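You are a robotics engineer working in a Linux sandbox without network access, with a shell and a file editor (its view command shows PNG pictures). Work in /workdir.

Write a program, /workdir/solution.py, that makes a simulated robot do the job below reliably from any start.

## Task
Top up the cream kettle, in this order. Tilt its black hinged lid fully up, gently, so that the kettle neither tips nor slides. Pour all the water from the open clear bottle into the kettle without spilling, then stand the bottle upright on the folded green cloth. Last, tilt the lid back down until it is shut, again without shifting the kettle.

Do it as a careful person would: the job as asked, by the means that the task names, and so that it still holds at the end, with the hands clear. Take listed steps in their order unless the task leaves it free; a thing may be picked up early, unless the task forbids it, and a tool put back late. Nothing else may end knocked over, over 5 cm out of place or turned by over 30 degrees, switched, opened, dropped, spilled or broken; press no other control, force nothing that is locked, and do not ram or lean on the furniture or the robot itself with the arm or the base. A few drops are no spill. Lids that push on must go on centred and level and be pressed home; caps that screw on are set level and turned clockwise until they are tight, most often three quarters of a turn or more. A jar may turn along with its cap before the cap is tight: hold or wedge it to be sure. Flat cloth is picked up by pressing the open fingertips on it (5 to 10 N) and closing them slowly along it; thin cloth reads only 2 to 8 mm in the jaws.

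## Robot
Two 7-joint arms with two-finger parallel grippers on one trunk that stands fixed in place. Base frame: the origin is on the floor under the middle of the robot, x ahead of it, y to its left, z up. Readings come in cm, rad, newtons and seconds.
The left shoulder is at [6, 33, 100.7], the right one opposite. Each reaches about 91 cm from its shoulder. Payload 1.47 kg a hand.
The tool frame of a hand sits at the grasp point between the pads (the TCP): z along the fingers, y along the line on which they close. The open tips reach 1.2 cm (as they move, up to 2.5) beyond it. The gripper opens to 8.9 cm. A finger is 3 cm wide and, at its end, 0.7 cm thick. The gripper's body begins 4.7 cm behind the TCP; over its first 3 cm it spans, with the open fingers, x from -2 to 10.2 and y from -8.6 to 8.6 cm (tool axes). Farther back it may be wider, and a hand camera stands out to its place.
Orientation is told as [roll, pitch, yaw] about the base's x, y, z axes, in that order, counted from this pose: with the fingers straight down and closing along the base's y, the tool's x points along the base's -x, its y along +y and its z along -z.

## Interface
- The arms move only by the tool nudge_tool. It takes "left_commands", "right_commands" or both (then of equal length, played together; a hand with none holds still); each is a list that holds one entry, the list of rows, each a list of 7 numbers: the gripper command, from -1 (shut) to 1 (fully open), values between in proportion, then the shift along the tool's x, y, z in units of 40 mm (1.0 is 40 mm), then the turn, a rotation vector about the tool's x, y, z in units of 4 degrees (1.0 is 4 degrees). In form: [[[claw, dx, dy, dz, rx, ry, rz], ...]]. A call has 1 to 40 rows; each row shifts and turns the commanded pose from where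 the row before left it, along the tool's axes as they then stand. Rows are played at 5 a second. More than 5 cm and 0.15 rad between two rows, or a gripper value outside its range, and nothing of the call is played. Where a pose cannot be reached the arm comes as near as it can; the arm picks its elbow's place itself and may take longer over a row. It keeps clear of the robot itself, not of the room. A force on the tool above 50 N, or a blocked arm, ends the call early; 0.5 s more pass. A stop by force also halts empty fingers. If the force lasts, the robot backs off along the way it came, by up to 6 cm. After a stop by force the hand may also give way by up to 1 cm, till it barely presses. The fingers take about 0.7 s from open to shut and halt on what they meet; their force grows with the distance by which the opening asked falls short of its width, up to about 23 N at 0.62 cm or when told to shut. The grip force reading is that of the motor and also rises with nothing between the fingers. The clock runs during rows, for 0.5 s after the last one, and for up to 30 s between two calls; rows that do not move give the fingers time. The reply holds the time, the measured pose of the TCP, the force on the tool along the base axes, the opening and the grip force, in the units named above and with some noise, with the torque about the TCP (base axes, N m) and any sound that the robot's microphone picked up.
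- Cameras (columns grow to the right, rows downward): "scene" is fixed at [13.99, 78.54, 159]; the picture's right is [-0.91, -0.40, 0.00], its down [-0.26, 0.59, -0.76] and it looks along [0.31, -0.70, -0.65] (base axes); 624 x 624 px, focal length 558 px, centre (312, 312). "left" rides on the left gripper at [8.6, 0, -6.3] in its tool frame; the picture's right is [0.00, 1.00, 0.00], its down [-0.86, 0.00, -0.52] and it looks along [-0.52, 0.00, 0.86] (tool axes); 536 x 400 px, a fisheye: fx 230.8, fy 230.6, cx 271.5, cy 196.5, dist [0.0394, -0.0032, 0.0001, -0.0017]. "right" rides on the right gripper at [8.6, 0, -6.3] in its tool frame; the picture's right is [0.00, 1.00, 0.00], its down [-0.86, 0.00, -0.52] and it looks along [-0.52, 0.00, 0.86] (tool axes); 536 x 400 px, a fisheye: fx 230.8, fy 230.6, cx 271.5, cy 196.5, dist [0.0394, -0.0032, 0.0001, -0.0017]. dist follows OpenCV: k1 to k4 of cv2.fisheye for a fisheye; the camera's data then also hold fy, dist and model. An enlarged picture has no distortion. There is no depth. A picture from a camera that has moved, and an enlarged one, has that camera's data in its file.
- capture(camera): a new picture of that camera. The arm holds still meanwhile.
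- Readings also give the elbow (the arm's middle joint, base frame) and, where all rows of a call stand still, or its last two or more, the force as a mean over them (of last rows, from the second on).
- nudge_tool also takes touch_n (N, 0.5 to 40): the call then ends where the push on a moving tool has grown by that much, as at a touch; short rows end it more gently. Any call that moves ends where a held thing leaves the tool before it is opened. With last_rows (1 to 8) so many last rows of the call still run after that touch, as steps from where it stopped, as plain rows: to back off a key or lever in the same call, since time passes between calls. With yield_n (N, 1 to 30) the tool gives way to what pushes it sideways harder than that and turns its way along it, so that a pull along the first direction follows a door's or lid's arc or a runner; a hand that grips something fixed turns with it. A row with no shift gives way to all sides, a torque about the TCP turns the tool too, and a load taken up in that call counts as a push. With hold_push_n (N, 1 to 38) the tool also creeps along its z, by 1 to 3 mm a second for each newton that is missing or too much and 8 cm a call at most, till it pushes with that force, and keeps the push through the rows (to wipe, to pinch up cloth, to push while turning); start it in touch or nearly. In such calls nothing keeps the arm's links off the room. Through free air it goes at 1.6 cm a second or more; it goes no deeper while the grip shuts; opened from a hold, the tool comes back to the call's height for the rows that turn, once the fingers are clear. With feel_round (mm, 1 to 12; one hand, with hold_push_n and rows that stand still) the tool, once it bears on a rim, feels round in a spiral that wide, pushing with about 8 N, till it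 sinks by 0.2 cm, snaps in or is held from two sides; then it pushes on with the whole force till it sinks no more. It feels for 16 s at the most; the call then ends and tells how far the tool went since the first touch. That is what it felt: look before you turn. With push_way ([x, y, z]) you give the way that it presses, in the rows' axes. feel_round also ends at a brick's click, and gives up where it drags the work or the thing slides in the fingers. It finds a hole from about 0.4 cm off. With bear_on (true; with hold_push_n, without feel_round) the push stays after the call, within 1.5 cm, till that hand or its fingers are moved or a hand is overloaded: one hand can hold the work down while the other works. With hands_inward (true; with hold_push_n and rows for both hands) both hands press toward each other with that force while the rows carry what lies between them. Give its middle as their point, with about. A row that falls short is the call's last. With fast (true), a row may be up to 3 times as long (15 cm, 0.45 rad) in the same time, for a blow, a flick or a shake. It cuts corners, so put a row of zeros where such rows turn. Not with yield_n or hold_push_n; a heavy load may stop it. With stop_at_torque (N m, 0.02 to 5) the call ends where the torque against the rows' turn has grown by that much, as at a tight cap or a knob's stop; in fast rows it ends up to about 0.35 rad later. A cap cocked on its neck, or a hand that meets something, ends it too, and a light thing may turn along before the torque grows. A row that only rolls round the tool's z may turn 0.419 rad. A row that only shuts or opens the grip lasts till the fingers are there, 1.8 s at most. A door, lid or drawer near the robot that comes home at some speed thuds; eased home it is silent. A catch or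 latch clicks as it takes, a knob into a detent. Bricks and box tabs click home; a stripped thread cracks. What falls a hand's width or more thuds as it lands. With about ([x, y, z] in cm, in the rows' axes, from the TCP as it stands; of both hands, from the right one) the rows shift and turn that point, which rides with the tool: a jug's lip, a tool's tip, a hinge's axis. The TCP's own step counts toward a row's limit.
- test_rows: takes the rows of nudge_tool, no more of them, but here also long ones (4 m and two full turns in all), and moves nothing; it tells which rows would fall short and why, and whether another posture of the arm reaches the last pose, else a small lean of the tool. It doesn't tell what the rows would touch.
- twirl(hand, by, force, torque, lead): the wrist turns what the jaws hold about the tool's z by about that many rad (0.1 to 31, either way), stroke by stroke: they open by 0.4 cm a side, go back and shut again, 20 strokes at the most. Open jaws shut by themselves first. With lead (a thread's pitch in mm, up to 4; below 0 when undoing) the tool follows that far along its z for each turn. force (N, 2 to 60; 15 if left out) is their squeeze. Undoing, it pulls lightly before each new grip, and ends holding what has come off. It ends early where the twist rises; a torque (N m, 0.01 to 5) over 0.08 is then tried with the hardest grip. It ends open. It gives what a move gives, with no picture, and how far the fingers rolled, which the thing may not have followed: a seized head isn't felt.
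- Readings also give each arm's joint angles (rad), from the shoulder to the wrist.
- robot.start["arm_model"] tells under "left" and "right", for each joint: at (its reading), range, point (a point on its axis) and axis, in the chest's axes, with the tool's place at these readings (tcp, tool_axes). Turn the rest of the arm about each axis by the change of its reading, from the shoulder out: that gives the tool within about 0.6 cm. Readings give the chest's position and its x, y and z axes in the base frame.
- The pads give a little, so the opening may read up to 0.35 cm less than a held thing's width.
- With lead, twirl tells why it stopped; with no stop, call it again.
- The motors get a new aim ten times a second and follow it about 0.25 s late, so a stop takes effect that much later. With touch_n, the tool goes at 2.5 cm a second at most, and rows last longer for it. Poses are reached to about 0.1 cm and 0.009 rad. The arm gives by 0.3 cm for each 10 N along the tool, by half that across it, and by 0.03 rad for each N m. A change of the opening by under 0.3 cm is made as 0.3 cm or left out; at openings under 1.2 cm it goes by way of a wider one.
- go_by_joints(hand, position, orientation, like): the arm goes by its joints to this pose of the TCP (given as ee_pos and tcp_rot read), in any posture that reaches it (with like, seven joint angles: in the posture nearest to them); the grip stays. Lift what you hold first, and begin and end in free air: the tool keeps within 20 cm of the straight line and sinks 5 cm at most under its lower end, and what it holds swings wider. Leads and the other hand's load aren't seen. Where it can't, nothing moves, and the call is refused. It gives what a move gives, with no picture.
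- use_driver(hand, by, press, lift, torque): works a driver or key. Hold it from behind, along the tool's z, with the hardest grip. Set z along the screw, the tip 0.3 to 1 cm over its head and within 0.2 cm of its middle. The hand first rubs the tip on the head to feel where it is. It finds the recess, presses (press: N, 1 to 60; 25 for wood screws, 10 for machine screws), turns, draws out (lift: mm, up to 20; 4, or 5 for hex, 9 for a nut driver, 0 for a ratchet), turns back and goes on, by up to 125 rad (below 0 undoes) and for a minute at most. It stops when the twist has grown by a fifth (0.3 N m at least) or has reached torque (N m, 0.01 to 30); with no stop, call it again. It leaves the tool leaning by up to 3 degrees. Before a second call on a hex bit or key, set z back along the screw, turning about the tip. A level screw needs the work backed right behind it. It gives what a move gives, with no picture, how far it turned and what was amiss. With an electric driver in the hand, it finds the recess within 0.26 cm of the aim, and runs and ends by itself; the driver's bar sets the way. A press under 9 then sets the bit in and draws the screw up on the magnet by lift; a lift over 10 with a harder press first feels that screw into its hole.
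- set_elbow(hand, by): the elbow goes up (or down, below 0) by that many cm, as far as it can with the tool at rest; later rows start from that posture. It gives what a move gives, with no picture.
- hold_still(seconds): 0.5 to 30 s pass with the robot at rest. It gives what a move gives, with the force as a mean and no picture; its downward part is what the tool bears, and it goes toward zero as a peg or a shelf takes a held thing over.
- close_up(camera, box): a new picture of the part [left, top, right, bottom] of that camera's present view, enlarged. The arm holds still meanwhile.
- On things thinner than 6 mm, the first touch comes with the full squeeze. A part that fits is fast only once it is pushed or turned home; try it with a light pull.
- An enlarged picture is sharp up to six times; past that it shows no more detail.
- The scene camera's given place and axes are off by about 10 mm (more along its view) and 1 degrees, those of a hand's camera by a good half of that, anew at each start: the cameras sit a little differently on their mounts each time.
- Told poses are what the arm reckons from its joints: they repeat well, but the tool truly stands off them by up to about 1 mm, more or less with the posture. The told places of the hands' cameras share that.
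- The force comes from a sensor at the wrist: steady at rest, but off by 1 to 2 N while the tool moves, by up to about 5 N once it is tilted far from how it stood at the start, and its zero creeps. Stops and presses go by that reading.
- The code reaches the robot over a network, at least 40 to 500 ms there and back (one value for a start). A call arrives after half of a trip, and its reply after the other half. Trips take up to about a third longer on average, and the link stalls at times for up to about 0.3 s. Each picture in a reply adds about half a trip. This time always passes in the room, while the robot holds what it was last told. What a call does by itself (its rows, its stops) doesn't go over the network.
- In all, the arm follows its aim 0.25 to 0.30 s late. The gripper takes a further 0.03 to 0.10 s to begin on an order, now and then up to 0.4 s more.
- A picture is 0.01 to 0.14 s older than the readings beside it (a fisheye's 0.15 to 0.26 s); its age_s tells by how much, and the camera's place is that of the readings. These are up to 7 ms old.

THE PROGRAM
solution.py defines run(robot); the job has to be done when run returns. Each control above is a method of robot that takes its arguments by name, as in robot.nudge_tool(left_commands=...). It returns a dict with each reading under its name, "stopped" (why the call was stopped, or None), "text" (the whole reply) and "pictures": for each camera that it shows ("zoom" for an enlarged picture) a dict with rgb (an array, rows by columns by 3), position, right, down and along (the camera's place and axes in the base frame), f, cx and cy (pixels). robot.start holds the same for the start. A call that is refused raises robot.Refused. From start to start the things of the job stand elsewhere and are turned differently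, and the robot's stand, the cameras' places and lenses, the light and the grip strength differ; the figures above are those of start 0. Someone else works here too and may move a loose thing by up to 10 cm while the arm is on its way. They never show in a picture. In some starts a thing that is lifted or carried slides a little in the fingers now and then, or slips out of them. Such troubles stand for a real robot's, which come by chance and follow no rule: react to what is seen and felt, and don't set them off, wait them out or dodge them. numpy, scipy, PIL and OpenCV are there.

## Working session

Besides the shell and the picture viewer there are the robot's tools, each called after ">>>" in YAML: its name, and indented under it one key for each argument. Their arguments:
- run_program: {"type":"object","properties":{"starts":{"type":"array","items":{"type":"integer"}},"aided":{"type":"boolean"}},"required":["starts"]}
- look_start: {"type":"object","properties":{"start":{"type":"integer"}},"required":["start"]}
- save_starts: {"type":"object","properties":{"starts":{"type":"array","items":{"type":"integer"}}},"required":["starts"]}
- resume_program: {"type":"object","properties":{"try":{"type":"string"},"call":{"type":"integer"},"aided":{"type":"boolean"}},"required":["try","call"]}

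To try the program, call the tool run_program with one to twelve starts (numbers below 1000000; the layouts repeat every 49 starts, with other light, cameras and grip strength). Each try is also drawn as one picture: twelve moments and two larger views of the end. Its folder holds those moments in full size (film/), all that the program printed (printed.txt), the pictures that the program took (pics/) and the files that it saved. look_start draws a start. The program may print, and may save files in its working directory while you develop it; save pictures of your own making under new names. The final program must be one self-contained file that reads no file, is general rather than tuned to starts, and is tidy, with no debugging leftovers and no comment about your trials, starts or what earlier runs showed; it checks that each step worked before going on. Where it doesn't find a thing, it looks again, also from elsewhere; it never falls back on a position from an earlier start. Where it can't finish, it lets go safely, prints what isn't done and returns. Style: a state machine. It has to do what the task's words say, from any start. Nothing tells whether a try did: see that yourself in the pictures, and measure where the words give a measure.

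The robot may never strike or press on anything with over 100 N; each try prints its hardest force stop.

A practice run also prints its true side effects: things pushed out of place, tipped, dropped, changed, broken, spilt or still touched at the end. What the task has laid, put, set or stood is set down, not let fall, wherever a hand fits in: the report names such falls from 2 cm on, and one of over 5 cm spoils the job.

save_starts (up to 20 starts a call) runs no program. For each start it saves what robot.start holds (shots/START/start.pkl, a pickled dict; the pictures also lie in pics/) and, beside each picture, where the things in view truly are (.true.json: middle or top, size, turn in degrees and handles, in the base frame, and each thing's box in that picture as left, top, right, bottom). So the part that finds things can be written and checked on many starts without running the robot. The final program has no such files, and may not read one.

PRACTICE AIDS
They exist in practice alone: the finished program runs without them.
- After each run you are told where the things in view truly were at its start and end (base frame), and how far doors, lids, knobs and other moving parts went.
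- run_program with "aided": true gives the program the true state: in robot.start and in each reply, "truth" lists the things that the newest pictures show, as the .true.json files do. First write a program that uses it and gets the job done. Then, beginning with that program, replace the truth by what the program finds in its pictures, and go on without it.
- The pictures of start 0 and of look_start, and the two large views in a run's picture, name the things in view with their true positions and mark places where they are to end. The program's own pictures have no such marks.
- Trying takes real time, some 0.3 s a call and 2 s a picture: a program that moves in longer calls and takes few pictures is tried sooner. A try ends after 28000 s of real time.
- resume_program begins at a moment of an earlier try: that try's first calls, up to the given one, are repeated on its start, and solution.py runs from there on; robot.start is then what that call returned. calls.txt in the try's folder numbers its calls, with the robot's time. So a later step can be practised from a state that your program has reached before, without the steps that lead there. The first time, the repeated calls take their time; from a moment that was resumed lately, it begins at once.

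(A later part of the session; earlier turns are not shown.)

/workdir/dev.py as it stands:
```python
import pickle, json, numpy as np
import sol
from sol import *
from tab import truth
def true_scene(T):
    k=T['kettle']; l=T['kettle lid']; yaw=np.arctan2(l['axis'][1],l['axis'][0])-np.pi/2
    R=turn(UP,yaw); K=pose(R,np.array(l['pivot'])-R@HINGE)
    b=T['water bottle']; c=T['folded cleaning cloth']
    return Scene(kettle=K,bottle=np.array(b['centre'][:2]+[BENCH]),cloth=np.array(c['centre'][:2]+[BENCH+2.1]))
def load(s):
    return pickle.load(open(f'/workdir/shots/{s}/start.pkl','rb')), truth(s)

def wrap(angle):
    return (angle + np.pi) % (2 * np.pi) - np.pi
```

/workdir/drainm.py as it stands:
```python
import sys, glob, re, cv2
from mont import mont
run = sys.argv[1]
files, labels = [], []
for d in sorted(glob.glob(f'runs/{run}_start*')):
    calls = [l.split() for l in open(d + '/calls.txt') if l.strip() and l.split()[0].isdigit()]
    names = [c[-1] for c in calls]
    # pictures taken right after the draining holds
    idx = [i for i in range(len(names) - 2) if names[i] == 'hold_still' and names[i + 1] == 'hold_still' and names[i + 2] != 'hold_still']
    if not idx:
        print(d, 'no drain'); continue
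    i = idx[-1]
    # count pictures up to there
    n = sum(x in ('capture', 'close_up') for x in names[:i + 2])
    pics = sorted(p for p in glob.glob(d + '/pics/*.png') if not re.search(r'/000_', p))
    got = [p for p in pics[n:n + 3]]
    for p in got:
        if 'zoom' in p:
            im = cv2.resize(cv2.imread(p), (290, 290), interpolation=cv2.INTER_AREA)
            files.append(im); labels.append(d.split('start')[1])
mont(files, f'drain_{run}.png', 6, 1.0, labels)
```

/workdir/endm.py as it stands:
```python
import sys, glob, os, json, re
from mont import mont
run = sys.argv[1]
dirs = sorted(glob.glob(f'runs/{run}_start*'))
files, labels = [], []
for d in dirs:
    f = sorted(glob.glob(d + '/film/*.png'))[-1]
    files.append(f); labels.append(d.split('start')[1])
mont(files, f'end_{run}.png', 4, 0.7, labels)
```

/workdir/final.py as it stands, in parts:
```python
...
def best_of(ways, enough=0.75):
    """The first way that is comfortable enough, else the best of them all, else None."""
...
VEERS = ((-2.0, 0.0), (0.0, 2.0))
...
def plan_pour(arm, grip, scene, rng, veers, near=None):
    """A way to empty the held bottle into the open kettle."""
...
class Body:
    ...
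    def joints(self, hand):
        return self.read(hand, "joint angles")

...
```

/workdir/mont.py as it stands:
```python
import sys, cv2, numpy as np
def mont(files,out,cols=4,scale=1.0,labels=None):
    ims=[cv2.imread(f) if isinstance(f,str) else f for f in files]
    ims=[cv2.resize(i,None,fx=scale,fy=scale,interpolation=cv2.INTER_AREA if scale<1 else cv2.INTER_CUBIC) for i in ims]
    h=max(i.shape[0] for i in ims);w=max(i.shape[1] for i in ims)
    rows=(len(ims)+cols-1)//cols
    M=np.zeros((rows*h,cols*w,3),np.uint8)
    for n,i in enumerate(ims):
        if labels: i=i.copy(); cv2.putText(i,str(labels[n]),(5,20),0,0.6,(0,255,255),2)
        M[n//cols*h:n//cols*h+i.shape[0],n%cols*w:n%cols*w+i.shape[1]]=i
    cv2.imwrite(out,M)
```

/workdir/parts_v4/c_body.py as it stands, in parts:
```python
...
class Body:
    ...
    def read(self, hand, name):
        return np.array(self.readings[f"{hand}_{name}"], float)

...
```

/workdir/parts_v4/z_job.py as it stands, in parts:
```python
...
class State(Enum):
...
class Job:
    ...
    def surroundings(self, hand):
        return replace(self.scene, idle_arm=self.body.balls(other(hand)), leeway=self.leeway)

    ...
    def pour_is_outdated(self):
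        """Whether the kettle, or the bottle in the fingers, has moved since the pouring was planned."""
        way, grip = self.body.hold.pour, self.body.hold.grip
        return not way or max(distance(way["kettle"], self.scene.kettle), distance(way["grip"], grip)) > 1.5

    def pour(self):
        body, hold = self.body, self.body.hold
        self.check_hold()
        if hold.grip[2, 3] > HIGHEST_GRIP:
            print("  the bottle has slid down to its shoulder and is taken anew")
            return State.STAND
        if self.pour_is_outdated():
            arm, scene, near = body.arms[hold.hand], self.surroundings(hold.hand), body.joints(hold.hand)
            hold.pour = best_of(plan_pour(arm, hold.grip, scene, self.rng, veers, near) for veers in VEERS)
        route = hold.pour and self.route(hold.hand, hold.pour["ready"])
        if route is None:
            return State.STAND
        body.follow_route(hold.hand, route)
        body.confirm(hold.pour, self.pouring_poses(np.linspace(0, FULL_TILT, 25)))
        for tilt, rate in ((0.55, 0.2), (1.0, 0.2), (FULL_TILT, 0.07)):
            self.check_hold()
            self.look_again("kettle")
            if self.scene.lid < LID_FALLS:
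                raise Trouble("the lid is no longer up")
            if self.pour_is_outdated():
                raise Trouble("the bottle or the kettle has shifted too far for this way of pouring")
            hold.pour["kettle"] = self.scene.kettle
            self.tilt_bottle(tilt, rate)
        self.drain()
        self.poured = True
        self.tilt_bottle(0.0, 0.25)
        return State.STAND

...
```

```bash
cd /workdir; cat build.sh; cat aided.py | head -80; ls
```

```text
#!/bin/sh
cd /workdir && cat parts/[a-z]_*.py > sol.py && grep -v '^ *trace(' sol.py > final.py
"""Development harness: logging robot and logging eyes (the program itself never sees the truth)."""
import pickle, numpy as np, cv2, traceback
import sol
from sol import *
from dev import true_scene
D=np.degrees; OUT=[]; JOB=[]
def say(*a):
    if not OUT: OUT.append(open('trace.txt','w'))
    print(*a,file=OUT[0],flush=True)
class Log:
    def __init__(s,robot): s.r=robot; s.start=robot.start; s.Refused=robot.Refused; s.log=[]; s.truth={}; s.note(robot.start); s.looks=[]
    def note(s,rep):
        now={t['name']:t for t in rep.get('truth',[])}
        for n,t in now.items():
            if n in s.truth and n in('kettle','folded cleaning cloth','water bottle') and norm(np.array(t['centre'])-s.truth[n]['centre'])>0.45 and not (n=='water bottle' and JOB and JOB[0].body.hold): say('   [truth]',JOB[0].body.readings['time_s'],n,'moved',s.truth[n]['centre'],'->',t['centre'],t.get('tilt'))
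        s.truth.update(now)
    def __getattr__(s,n):
        f=getattr(s.r,n)
        def g(**k):
            try: rep=f(**k)
            except s.Refused as e: say('   [refused]',n,str(e)[:100]); raise
            s.note(rep); s.log.append((n,k,{a:b for a,b in rep.items() if a not in('pictures',)})); return rep
        return g
    def save(s): pickle.dump(s.log,open('log.pkl','wb')); pickle.dump(s.looks,open('looks.pkl','wb'))
def pack(v): return dict(camera=v.camera,carrier=v.carrier,arms=v.arms,error=v.error,picture=dict(v.picture,rgb=cv2.imencode('.png',np.ascontiguousarray(v.picture['rgb']))[1]))
def unpack(d): return View(d['camera'],dict(d['picture'],rgb=cv2.imdecode(d['picture']['rgb'],1)),d['carrier'],d['arms'],d['error'])
TAKEN=[]
class LogCameras(Cameras):
    def wide(s,c): v=super().wide(c); TAKEN.append(v); return v
    def close(s,*a):
        v=super().close(*a)
        if v and not (TAKEN and TAKEN[-1] is v): TAKEN.append(v)
        return v
def logged(name):
    def g(s,*a,**k):
        TAKEN.clear(); r=s.cameras.body.robot; res=None; msg=''
        try:
            res=getattr(Eyes,name)(s,*a,**k); return res
        except Trouble as t: msg='TROUBLE '+str(t); raise
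        finally:
            r.looks.append(dict(kind=name,views=[pack(v) for v in (a[0] if name=='calibrate' else TAKEN)],truth=dict(r.truth),time=JOB[0].body.readings['time_s'],args=None if name=='calibrate' else a,result=res))
            if name=='calibrate': pickle.dump(s.cameras.errors,open('mounts.pkl','wb'))
            try: msg+=errors(name,res,a,r.truth) if r.truth and res is not None else ''
            except KeyError as e: msg+=f'no truth {e}'
            say('    eye',len(r.looks)-1,name,msg)
    return g
def errors(name,res,a,T):
    sc=true_scene(T); t=T['water bottle']; sc.bottle[2]=t['foot_top_z'][0]; out=[]
    if name=='grip':
        b=a[-2]@inverse(res); return f"{fmt(rotated(rot_of(b).T,carried(b,BOTTLE_HEIGHT/2*UP)-t['centre']))} tilt {D(np.arccos(min(1,b[2,2]))):.0f}/{t['tilt']} grip {fmt(place_of(res))}"
    if name in('everything','kettle'): out.append(f"K{fmt(carried(res.kettle@lid_swing(res.lid),KNOB)-T['kettle lid']['handles'][0])} yaw{D(turn_vector(rot_of(inverse(sc.kettle)@res.kettle)))[2]:.1f} lid{D(res.lid):.1f}/{T['kettle lid']['now']}")
    if name in('everything','bottle') and res.bottle is not None: out.append('B'+fmt(res.bottle-sc.bottle))
    if name in('everything','fallen') and res.fallen is not None: out.append(f"F{fmt(carried(res.fallen,BOTTLE_HEIGHT/2*UP)-t['centre'])} head {D(bearing(res.fallen[:3,2])):.0f}/{t['yaw']} tilt {t['tilt']}")
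    if name in('everything','cloth'): out.append('C'+fmt(res.cloth-sc.cloth))
    return ' '.join(out)
LogEyes=type('LogEyes',(Eyes,),{n:logged(n) for n in('calibrate','everything','kettle','bottle','cloth','grip','fallen')})
def fmt(x):
    if isinstance(x,dict): return '{'+' '.join(f'{k}:{fmt(v)}' for k,v in x.items() if k in('hand','score','spin','lean','slip','facing','veer','wary','pour','draw'))+'}'
    if isinstance(x,str) or x is None: return str(x)
    return np.array2string(np.round(x,2),suppress_small=True)
def trace(*a):
    t=JOB[0].body.robot.truth; extra=''
    if a[0]=='route' and np.abs(a[2]-a[3]).max()<0.15: return
    if a[0] in('swing','touch','centred') and t: extra=f"lid {t['kettle lid']['now']} {t['kettle']['centre']} {t['kettle']['yaw']} {t['kettle']['tilt']}"
    say('   ',*map(fmt,a),extra)
def both(*a):
    say(*a)
    if a[0].startswith(('  ','Could','The')): print(*a)
def run(robot):
    robot=Log(robot); sol.trace=trace; sol.print=both; sol.Eyes=LogEyes; sol.Cameras=LogCameras
    try:
        JOB.append(Job(robot)); JOB[0].run()
    finally: robot.save()

def resume(robot,mounts,stood_at,before=None):
    """Go on from a moment after the pouring."""
    robot=Log(robot); sol.trace=trace; sol.print=both; sol.Eyes=LogEyes; sol.Cameras=LogCameras
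    import pickle
    r=robot.r; pics={}
    for c in CAMERAS: rep=r.capture(camera=c); pics[c]=rep['pictures'][c]
__pycache__
aided.py
aided_old.py
build.sh
data.py
dev.py
drain_038.png
drain_039.png
drain_040.png
drain_044.png
drain_045.png
drain_046.png
drainm.py
end_038.png
end_039.png
end_040.png
end_044.png
end_045.png
end_046.png
endm.py
ev.pkl
exp.py
faults.py
final.py
final_v2.py
final_v3.py
final_v4.py
gs.pkl
gs.py
gs2.py
hops.npy
ka.py
ka2.py
kb.py
kb0.pkl
kb1.pkl
kb2.py
km.py
ko.py
kz.py
kz2.py
kz3.py
kz4.py
lg.py
lib0.py
lidonly.py
ly.py
ly.txt
ly2.py
m1.png
mon.txt
mont.py
o0.txt
o1.py
o1.txt
o2.py
parts
parts_before_hold
parts_before_pick
parts_v3
parts_v4
pc.py
pe.py
pe_old0.pkl
pe_old1.pkl
pf.py
ph.py
picio.py
pics
pv.py
queue.txt
re1.py
rp.py
runs
sg.py
sg2.py
shots
show.py
sol.py
solution.py
start0
stub.py
summ.py
t.py
t0.txt
t1.txt
t2.py
t3.py
t4.py
t84.py
tab.py
tc.py
tcal.py
tcal2.py
tcl.py
tf.py
tk.py
tk2.py
tk3.py
tk5.py
tl.py
tl2.py
tq.py
tq2.py
tr.py
tr2.py
tr3.py
tshape.py
tv.py
tv2.py
tw.py
tw2.py
tw3.py
view
wides.pkl
wides.py
```

```bash
cd /workdir; python - <<'E'
p='parts/z_job.py'; s=open(p).read()
i=s.index('    def pour(self):'); print(s[i:i+1100])
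E
```

```text
    def pour(self):
        body, hold = self.body, self.body.hold
        self.check_hold()
        if hold.grip[2, 3] > HIGHEST_GRIP:
            print("  the bottle has slid down to its shoulder and is taken anew")
            return State.STAND
        if self.pour_is_outdated():
            arm, scene, near = body.arms[hold.hand], self.surroundings(hold.hand), body.joints(hold.hand)
            hold.pour = best_of(plan_pour(arm, hold.grip, scene, self.rng, veers, near) for veers in VEERS)
        route = hold.pour and self.route(hold.hand, hold.pour["ready"])
        if route is None:
            return State.STAND
        body.follow_route(hold.hand, route)
        body.confirm(hold.pour, self.pouring_poses(np.linspace(0, FULL_TILT, 25)))
        for tilt, rate in ((0.55, 0.2), (1.0, 0.2), (FULL_TILT, 0.07)):
            self.check_hold()
            self.look_again("kettle")
            if self.scene.lid < LID_FALLS:
                raise Trouble("the lid is no longer up")
            if self.pour_is_outdated():
                raise Trouble("the bottle or the kettle has shift
```

```bash
cd /workdir; python - <<'E'
p='parts/z_job.py'; s=open(p).read()
old='''        if self.pour_is_outdated():
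            arm, scene, near = body.arms[hold.hand], self.surroundings(hold.hand), body.joints(hold.hand)
            hold.pour = best_of(plan_pour(arm, hold.grip, scene, self.rng, veers, near) for veers in VEERS)
        route = hold.pour and self.route(hold.hand, hold.pour["ready"])
        if route is None:
            return State.STAND
'''
new='''        route = None if self.pour_is_outdated() else self.route(hold.hand, hold.pour["ready"])
        if route is None:
            arm, scene, near = body.arms[hold.hand], self.surroundings(hold.hand), body.joints(hold.hand)
            hold.pour = best_of(plan_pour(arm, hold.grip, scene, self.rng, veers, near) for veers in VEERS)
            route = hold.pour and self.route(hold.hand, hold.pour["ready"])
        if route is None:
            print("  no way to pour from this hold, so the bottle is taken anew")
            return State.STAND
'''
assert s.count(old)==1
open(p,'w').write(s.replace(old,new))
E
./build.sh; diff final_v4.py final.py; awk 'length>120' final.py | wc -l; python -m py_compile final.py && cp final.py final_v5.py && cp final.py solution.py; python -c "print([s%49 for s in [245031,245032,245033,245034,245035,245036,245037,245038,245039,245041,245042,245029]])"
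```

```text
1793c1793,1794
<         if self.pour_is_outdated():
---
>         route = None if self.pour_is_outdated() else self.route(hold.hand, hold.pour["ready"])
>         if route is None:
1796c1797
<         route = hold.pour and self.route(hold.hand, hold.pour["ready"])
---
>             route = hold.pour and self.route(hold.hand, hold.pour["ready"])
1797a1799
>             print("  no way to pour from this hold, so the bottle is taken anew")
0
[31, 32, 33, 34, 35, 36, 37, 38, 39, 41, 42, 29]
```

>>> run_program:
  starts: [245029,245031,245032,245033,245034,245035,245036,245037,245038,245039,245041,245042]

```text
start 245029: the program ran to its end; ended at 479 s after 317 calls; force stops 0; side effects: none; picture: runs/047_start245029/film.png
truly, at the start (base frame, cm): kettle lid middle [64.1, -28.5, 95.9], turned to -0.0 degrees (shut 0.0, open 82.0); water bottle middle [63.4, 0.0, 86.6], turned -168.0 degrees; kettle middle [62.3, -26.3, 85.8], turned 131.0 degrees; folded cleaning cloth middle [49.4, 25.0, 77.0], turned -155.0 degrees
truly, at the end (base frame, cm): kettle lid middle [64.1, -28.5, 95.9], turned to -0.0 degrees (shut 0.0, open 82.0); water bottle middle [49.7, 25.2, 88.7], turned -103.0 degrees; kettle middle [62.3, -26.3, 85.8], turned 131.0 degrees; folded cleaning cloth middle [49.4, 25.0, 77.0], turned -155.0 degrees
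truly, parts that move: kettle lid turns from 0 (shut) to 82 (open) degrees: -0 at the start, -0 to 82 on the way, -0 at the end; kettle switch turns from 0 (shut) to 14 (open) degrees: -0 at the start, -0 to -0 on the way, 0 at the end
0 s: survey the bench
54 s: see what is left to do
54 s: tilt the lid up
162 s: see what is left to do
169 s: take the bottle
233 s: pour the water into the kettle
306 s: stand the bottle down
354 s: see what is left to do
367 s: tilt the lid shut
468 s: see what is left to do
The kettle is topped up and shut, and the bottle stands on the cloth.

start 245031: the program ran to its end; ended at 589 s after 311 calls; force stops 0; side effects: none; picture: runs/047_start245031/film.png
truly, at the start (base frame, cm): kettle lid middle [63.8, -28.1, 95.9], turned to -0.0 degrees (shut 0.0, open 82.0); water bottle middle [77.9, -5.8, 86.6], turned -148.0 degrees; kettle middle [61.0, -28.4, 85.8], turned -172.0 degrees; folded cleaning cloth middle [61.5, 36.2, 77.0], turned 37.0 degrees; lid middle [58.0, 0.0, 76.6], turned -90.0 degrees
truly, at the end (base frame, cm): kettle lid middle [63.7, -28.1, 95.9], turned to -0.0 degrees (shut 0.0, open 82.0); water bottle middle [61.7, 36.4, 88.7], turned -173.0 degrees; kettle middle [60.9, -28.4, 85.8], turned -173.0 degrees; folded cleaning cloth middle [61.5, 36.2, 77.0], turned 37.0 degrees
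truly, parts that move: kettle lid turns from 0 (shut) to 82 (open) degrees: -0 at the start, -0 to 82 on the way, -0 at the end; kettle switch turns from 0 (shut) to 14 (open) degrees: -0 at the start, -0 to -0 on the way, 0 at the end
0 s: survey the bench
70 s: see what is left to do
70 s: tilt the lid up
218 s: see what is left to do
229 s: take the bottle
308 s: pour the water into the kettle
378 s: stand the bottle down
434 s: see what is left to do
448 s: tilt the lid shut
570 s: see what is left to do
The kettle is topped up and shut, and the bottle stands on the cloth.

start 245032: the program ran to its end; ended at 441 s after 314 calls; force stops 0; side effects: none; picture: runs/047_start245032/film.png
truly, at the start (base frame, cm): kettle lid middle [60.4, -18.6, 95.9], turned to -0.0 degrees (shut 0.0, open 82.0); water bottle middle [64.6, 8.9, 86.6], turned -114.0 degrees; kettle middle [62.7, -16.9, 85.8], turned 37.0 degrees; folded cleaning cloth middle [58.6, 28.6, 77.0], turned 117.0 degrees
truly, at the end (base frame, cm): kettle lid middle [60.5, -18.5, 95.9], turned to -0.0 degrees (shut 0.0, open 82.0); water bottle middle [58.8, 28.6, 88.7], turned -114.0 degrees; kettle middle [62.7, -16.9, 85.8], turned 37.0 degrees; folded cleaning cloth middle [58.6, 28.6, 77.0], turned 117.0 degrees
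truly, parts that move: kettle lid turns from 0 (shut) to 82 (open) degrees: -0 at the start, -0 to 82 on the way, -0 at the end; kettle switch turns from 0 (shut) to 14 (open) degrees: -0 at the start, -0 to -0 on the way, 0 at the end
0 s: survey the bench
52 s: see what is left to do
52 s: tilt the lid up
166 s: see what is left to do
174 s: take the bottle
233 s: pour the water into the kettle
286 s: stand the bottle down
322 s: see what is left to do
333 s: tilt the lid shut
427 s: see what is left to do
The kettle is topped up and shut, and the bottle stands on the cloth.

start 245033: the program ran to its end; ended at 456 s after 317 calls; force stops 0; side effects: none; picture: runs/047_start245033/film.png
truly, at the start (base frame, cm): kettle lid middle [78.7, -19.4, 96.0], turned to -0.0 degrees (shut 0.0, open 82.0); water bottle middle [77.3, 8.5, 86.6], turned -122.0 degrees; kettle middle [78.4, -22.3, 85.9], turned -99.0 degrees; folded cleaning cloth middle [66.8, 44.0, 77.0], turned -162.0 degrees
truly, at the end (base frame, cm): kettle lid middle [78.7, -19.5, 96.0], turned to -0.0 degrees (shut 0.0, open 82.0); water bottle middle [66.9, 44.0, 88.7], turned -104.0 degrees; kettle middle [78.3, -22.3, 85.9], turned -99.0 degrees; folded cleaning cloth middle [66.8, 44.0, 77.0], turned -162.0 degrees
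truly, parts that move: kettle lid turns from 0 (shut) to 82 (open) degrees: -0 at the start, -0 to 82 on the way, -0 at the end; kettle switch turns from 0 (shut) to 14 (open) degrees: 0 at the start, 0 to 0 on the way, 0 at the end
0 s: survey the bench
55 s: see what is left to do
55 s: tilt the lid up
161 s: see what is left to do
168 s: take the bottle
229 s: pour the water into the kettle
285 s: stand the bottle down
325 s: see what is left to do
337 s: tilt the lid shut
442 s: see what is left to do
The kettle is topped up and shut, and the bottle stands on the cloth.

start 245034: the program ran to its end; ended at 433 s after 297 calls; force stops 0; side effects: none; picture: runs/047_start245034/film.png
truly, at the start (base frame, cm): kettle lid middle [65.6, -29.2, 95.9], turned to -0.0 degrees (shut 0.0, open 82.0); water bottle middle [56.2, 19.7, 86.6], turned 61.0 degrees; kettle middle [64.0, -26.8, 85.8], turned 124.0 degrees; folded cleaning cloth middle [53.0, 36.6, 77.0], turned 3.0 degrees
truly, at the end (base frame, cm): kettle lid middle [65.5, -29.1, 95.9], turned to -0.0 degrees (shut 0.0, open 82.0); water bottle middle [53.0, 37.2, 88.7], turned 72.0 degrees; kettle middle [64.0, -26.8, 85.8], turned 124.0 degrees; folded cleaning cloth middle [53.0, 36.6, 77.0], turned 3.0 degrees
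truly, parts that move: kettle lid turns from 0 (shut) to 82 (open) degrees: -0 at the start, -0 to 82 on the way, -0 at the end; kettle switch turns from 0 (shut) to 14 (open) degrees: -0 at the start, -0 to -0 on the way, 0 at the end
0 s: survey the bench
53 s: see what is left to do
53 s: tilt the lid up
160 s: see what is left to do
167 s: take the bottle
222 s: pour the water into the kettle
278 s: stand the bottle down
320 s: see what is left to do
325 s: tilt the lid shut
422 s: see what is left to do
The kettle is topped up and shut, and the bottle stands on the cloth.

start 245035: the program ran to its end; ended at 426 s after 296 calls; force stops 0; side effects: none; picture: runs/047_start245035/film.png
truly, at the start (base frame, cm): kettle lid middle [68.2, -31.1, 95.9], turned to -0.0 degrees (shut 0.0, open 82.0); water bottle middle [74.4, -0.4, 86.6], turned -95.0 degrees; kettle middle [66.0, -32.9, 85.8], turned -139.0 degrees; folded cleaning cloth middle [54.8, 38.6, 77.0], turned -33.0 degrees
truly, at the end (base frame, cm): kettle lid middle [68.2, -31.1, 95.9], turned to -0.0 degrees (shut 0.0, open 82.0); water bottle middle [54.5, 38.4, 88.7], turned -151.0 degrees; kettle middle [66.0, -32.9, 85.8], turned -138.0 degrees; folded cleaning cloth middle [54.8, 38.6, 77.0], turned -33.0 degrees
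truly, parts that move: kettle lid turns from 0 (shut) to 82 (open) degrees: -0 at the start, -0 to 82 on the way, -0 at the end; kettle switch turns from 0 (shut) to 14 (open) degrees: -0 at the start, -0 to -0 on the way, 0 at the end
0 s: survey the bench
52 s: see what is left to do
52 s: tilt the lid up
155 s: see what is left to do
159 s: take the bottle
217 s: pour the water into the kettle
270 s: stand the bottle down
313 s: see what is left to do
316 s: tilt the lid shut
415 s: see what is left to do
The kettle is topped up and shut, and the bottle stands on the cloth.

start 245036: the program ran to its end; ended at 443 s after 310 calls; force stops 0; side effects: none; picture: runs/047_start245036/film.png
truly, at the start (base frame, cm): kettle lid middle [72.8, -25.4, 95.9], turned to -0.0 degrees (shut 0.0, open 82.0); water bottle middle [67.5, 4.5, 86.6], turned -176.0 degrees; kettle middle [70.8, -23.4, 85.8], turned 136.0 degrees; folded cleaning cloth middle [62.0, 28.6, 77.0], turned -139.0 degrees
truly, at the end (base frame, cm): kettle lid middle [72.8, -25.4, 95.9], turned to -0.0 degrees (shut 0.0, open 82.0); water bottle middle [62.2, 28.1, 88.7], turned -162.0 degrees; kettle middle [70.8, -23.4, 85.8], turned 136.0 degrees; folded cleaning cloth middle [62.0, 28.6, 77.0], turned -139.0 degrees
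truly, parts that move: kettle lid turns from 0 (shut) to 82 (open) degrees: -0 at the start, -0 to 82 on the way, -0 at the end; kettle switch turns from 0 (shut) to 14 (open) degrees: -0 at the start, -0 to -0 on the way, 0 at the end
0 s: survey the bench
48 s: see what is left to do
48 s: tilt the lid up
158 s: see what is left to do
170 s: take the bottle
230 s: pour the water into the kettle
282 s: stand the bottle down
322 s: see what is left to do
334 s: tilt the lid shut
431 s: see what is left to do
The kettle is topped up and shut, and the bottle stands on the cloth.

start 245037: the program ran to its end; ended at 507 s after 316 calls; force stops 0; side effects: none; picture: runs/047_start245037/film.png
truly, at the start (base frame, cm): kettle lid middle [68.4, -24.4, 95.9], turned to -0.0 degrees (shut 0.0, open 82.0); water bottle middle [67.9, 0.3, 86.6], turned -152.0 degrees; kettle middle [67.8, -27.2, 85.8], turned -100.0 degrees; folded cleaning cloth middle [70.7, 18.3, 77.0], turned -166.0 degrees
truly, at the end (base frame, cm): kettle lid middle [68.4, -24.6, 95.9], turned to -0.0 degrees (shut 0.0, open 82.0); water bottle middle [70.9, 18.6, 88.7], turned -146.0 degrees; kettle middle [67.8, -27.3, 85.8], turned -101.0 degrees; folded cleaning cloth middle [70.7, 18.3, 77.0], turned -166.0 degrees
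truly, parts that move: kettle lid turns from 0 (shut) to 82 (open) degrees: -0 at the start, -0 to 82 on the way, -0 at the end; kettle switch turns from 0 (shut) to 14 (open) degrees: -0 at the start, -0 to -0 on the way, 0 at the end
0 s: survey the bench
65 s: see what is left to do
65 s: tilt the lid up
184 s: see what is left to do
192 s: take the bottle
257 s: pour the water into the kettle
311 s: stand the bottle down
351 s: see what is left to do
363 s: tilt the lid shut
489 s: see what is left to do
The kettle is topped up and shut, and the bottle stands on the cloth.

start 245038: the program ran to its end; ended at 453 s after 303 calls; force stops 0; side effects: none; picture: runs/047_start245038/film.png
truly, at the start (base frame, cm): kettle lid middle [61.7, -22.0, 95.9], turned to -0.0 degrees (shut 0.0, open 82.0); water bottle middle [64.9, 1.1, 86.6], turned -40.0 degrees; kettle middle [64.2, -23.3, 85.8], turned -26.0 degrees; folded cleaning cloth middle [51.1, 21.7, 77.0], turned -86.0 degrees
truly, at the end (base frame, cm): kettle lid middle [61.7, -22.1, 95.9], turned to -0.0 degrees (shut 0.0, open 82.0); water bottle middle [51.1, 21.5, 88.7], turned 5.0 degrees; kettle middle [64.2, -23.3, 85.8], turned -25.0 degrees; folded cleaning cloth middle [51.1, 21.7, 77.0], turned -86.0 degrees
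truly, parts that move: kettle lid turns from 0 (shut) to 82 (open) degrees: -0 at the start, -0 to 82 on the way, -0 at the end; kettle switch turns from 0 (shut) to 14 (open) degrees: -0 at the start, -0 to -0 on the way, 0 at the end
0 s: survey the bench
57 s: see what is left to do
57 s: tilt the lid up
165 s: see what is left to do
173 s: take the bottle
234 s: pour the water into the kettle
286 s: stand the bottle down
325 s: see what is left to do
336 s: tilt the lid shut
440 s: see what is left to do
The kettle is topped up and shut, and the bottle stands on the cloth.

start 245039: the program ran to its end; ended at 439 s after 297 calls; force stops 0; side effects: none; picture: runs/047_start245039/film.png
truly, at the start (base frame, cm): kettle lid middle [57.7, -34.6, 95.9], turned to -0.0 degrees (shut 0.0, open 82.0); water bottle middle [68.9, -0.6, 86.6], turned -45.0 degrees; kettle middle [59.4, -36.8, 85.8], turned -49.0 degrees; folded cleaning cloth middle [52.7, 18.2, 77.0], turned 76.0 degrees; lid middle [48.0, 0.0, 76.6], turned -90.0 degrees
truly, at the end (base frame, cm): kettle lid middle [57.6, -34.7, 95.9], turned to -0.0 degrees (shut 0.0, open 82.0); water bottle middle [52.6, 18.1, 88.7], turned -1.0 degrees; kettle middle [59.4, -36.8, 85.8], turned -49.0 degrees; folded cleaning cloth middle [52.7, 18.2, 77.0], turned 76.0 degrees
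truly, parts that move: kettle lid turns from 0 (shut) to 82 (open) degrees: -0 at the start, -0 to 82 on the way, -0 at the end; kettle switch turns from 0 (shut) to 14 (open) degrees: -0 at the start, -0 to -0 on the way, 0 at the end
0 s: survey the bench
57 s: see what is left to do
57 s: tilt the lid up
162 s: see what is left to do
168 s: take the bottle
228 s: pour the water into the kettle
278 s: stand the bottle down
318 s: see what is left to do
330 s: tilt the lid shut
427 s: see what is left to do
The kettle is topped up and shut, and the bottle stands on the cloth.

start 245041: the program ran to its end; ended at 411 s after 308 calls; force stops 0; side effects: none; picture: runs/047_start245041/film.png
truly, at the start (base frame, cm): kettle lid middle [59.2, -30.2, 95.9], turned to -0.0 degrees (shut 0.0, open 82.0); water bottle middle [73.8, -2.2, 86.6], turned -3.0 degrees; kettle middle [61.5, -28.7, 85.8], turned 34.0 degrees; folded cleaning cloth middle [60.7, 31.8, 77.0], turned -139.0 degrees
truly, at the end (base frame, cm): kettle lid middle [59.2, -30.2, 95.9], turned to -0.0 degrees (shut 0.0, open 82.0); water bottle middle [60.7, 31.1, 88.7], turned 9.0 degrees; kettle middle [61.6, -28.7, 85.8], turned 34.0 degrees; folded cleaning cloth middle [60.7, 31.8, 77.0], turned -139.0 degrees
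truly, parts that move: kettle lid turns from 0 (shut) to 82 (open) degrees: -0 at the start, -0 to 82 on the way, -0 at the end; kettle switch turns from 0 (shut) to 14 (open) degrees: -0 at the start, -0 to -0 on the way, 0 at the end
0 s: survey the bench
48 s: see what is left to do
48 s: tilt the lid up
146 s: see what is left to do
152 s: take the bottle
206 s: pour the water into the kettle
252 s: stand the bottle down
289 s: see what is left to do
300 s: tilt the lid shut
395 s: see what is left to do
The kettle is topped up and shut, and the bottle stands on the cloth.

start 245042: the program ran to its end; ended at 523 s after 304 calls; force stops 0; side effects: none; picture: runs/047_start245042/film.png
truly, at the start (base frame, cm): kettle lid middle [66.9, -16.3, 95.9], turned to -0.0 degrees (shut 0.0, open 82.0); water bottle middle [51.1, 4.1, 86.6], turned -56.0 degrees; kettle middle [68.1, -18.8, 85.8], turned -63.0 degrees; folded cleaning cloth middle [59.0, 21.0, 77.0], turned -66.0 degrees
truly, at the end (base frame, cm): kettle lid middle [66.9, -16.3, 95.9], turned to -0.0 degrees (shut 0.0, open 82.0); water bottle middle [59.7, 21.1, 88.7], turned -79.0 degrees; kettle middle [68.2, -18.9, 85.8], turned -63.0 degrees; folded cleaning cloth middle [59.0, 21.0, 77.0], turned -66.0 degrees
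truly, parts that move: kettle lid turns from 0 (shut) to 82 (open) degrees: -0 at the start, -0 to 82 on the way, -0 at the end; kettle switch turns from 0 (shut) to 14 (open) degrees: -0 at the start, -0 to -0 on the way, 0 at the end
0 s: survey the bench
60 s: see what is left to do
60 s: tilt the lid up
189 s: see what is left to do
197 s: take the bottle
270 s: pour the water into the kettle
333 s: stand the bottle down
377 s: see what is left to do
390 s: tilt the lid shut
506 s: see what is left to do
The kettle is topped up and shut, and the bottle stands on the cloth.
```

```bash
cd /workdir; python endm.py 047; python drainm.py 047
```

```text
(no output)
```

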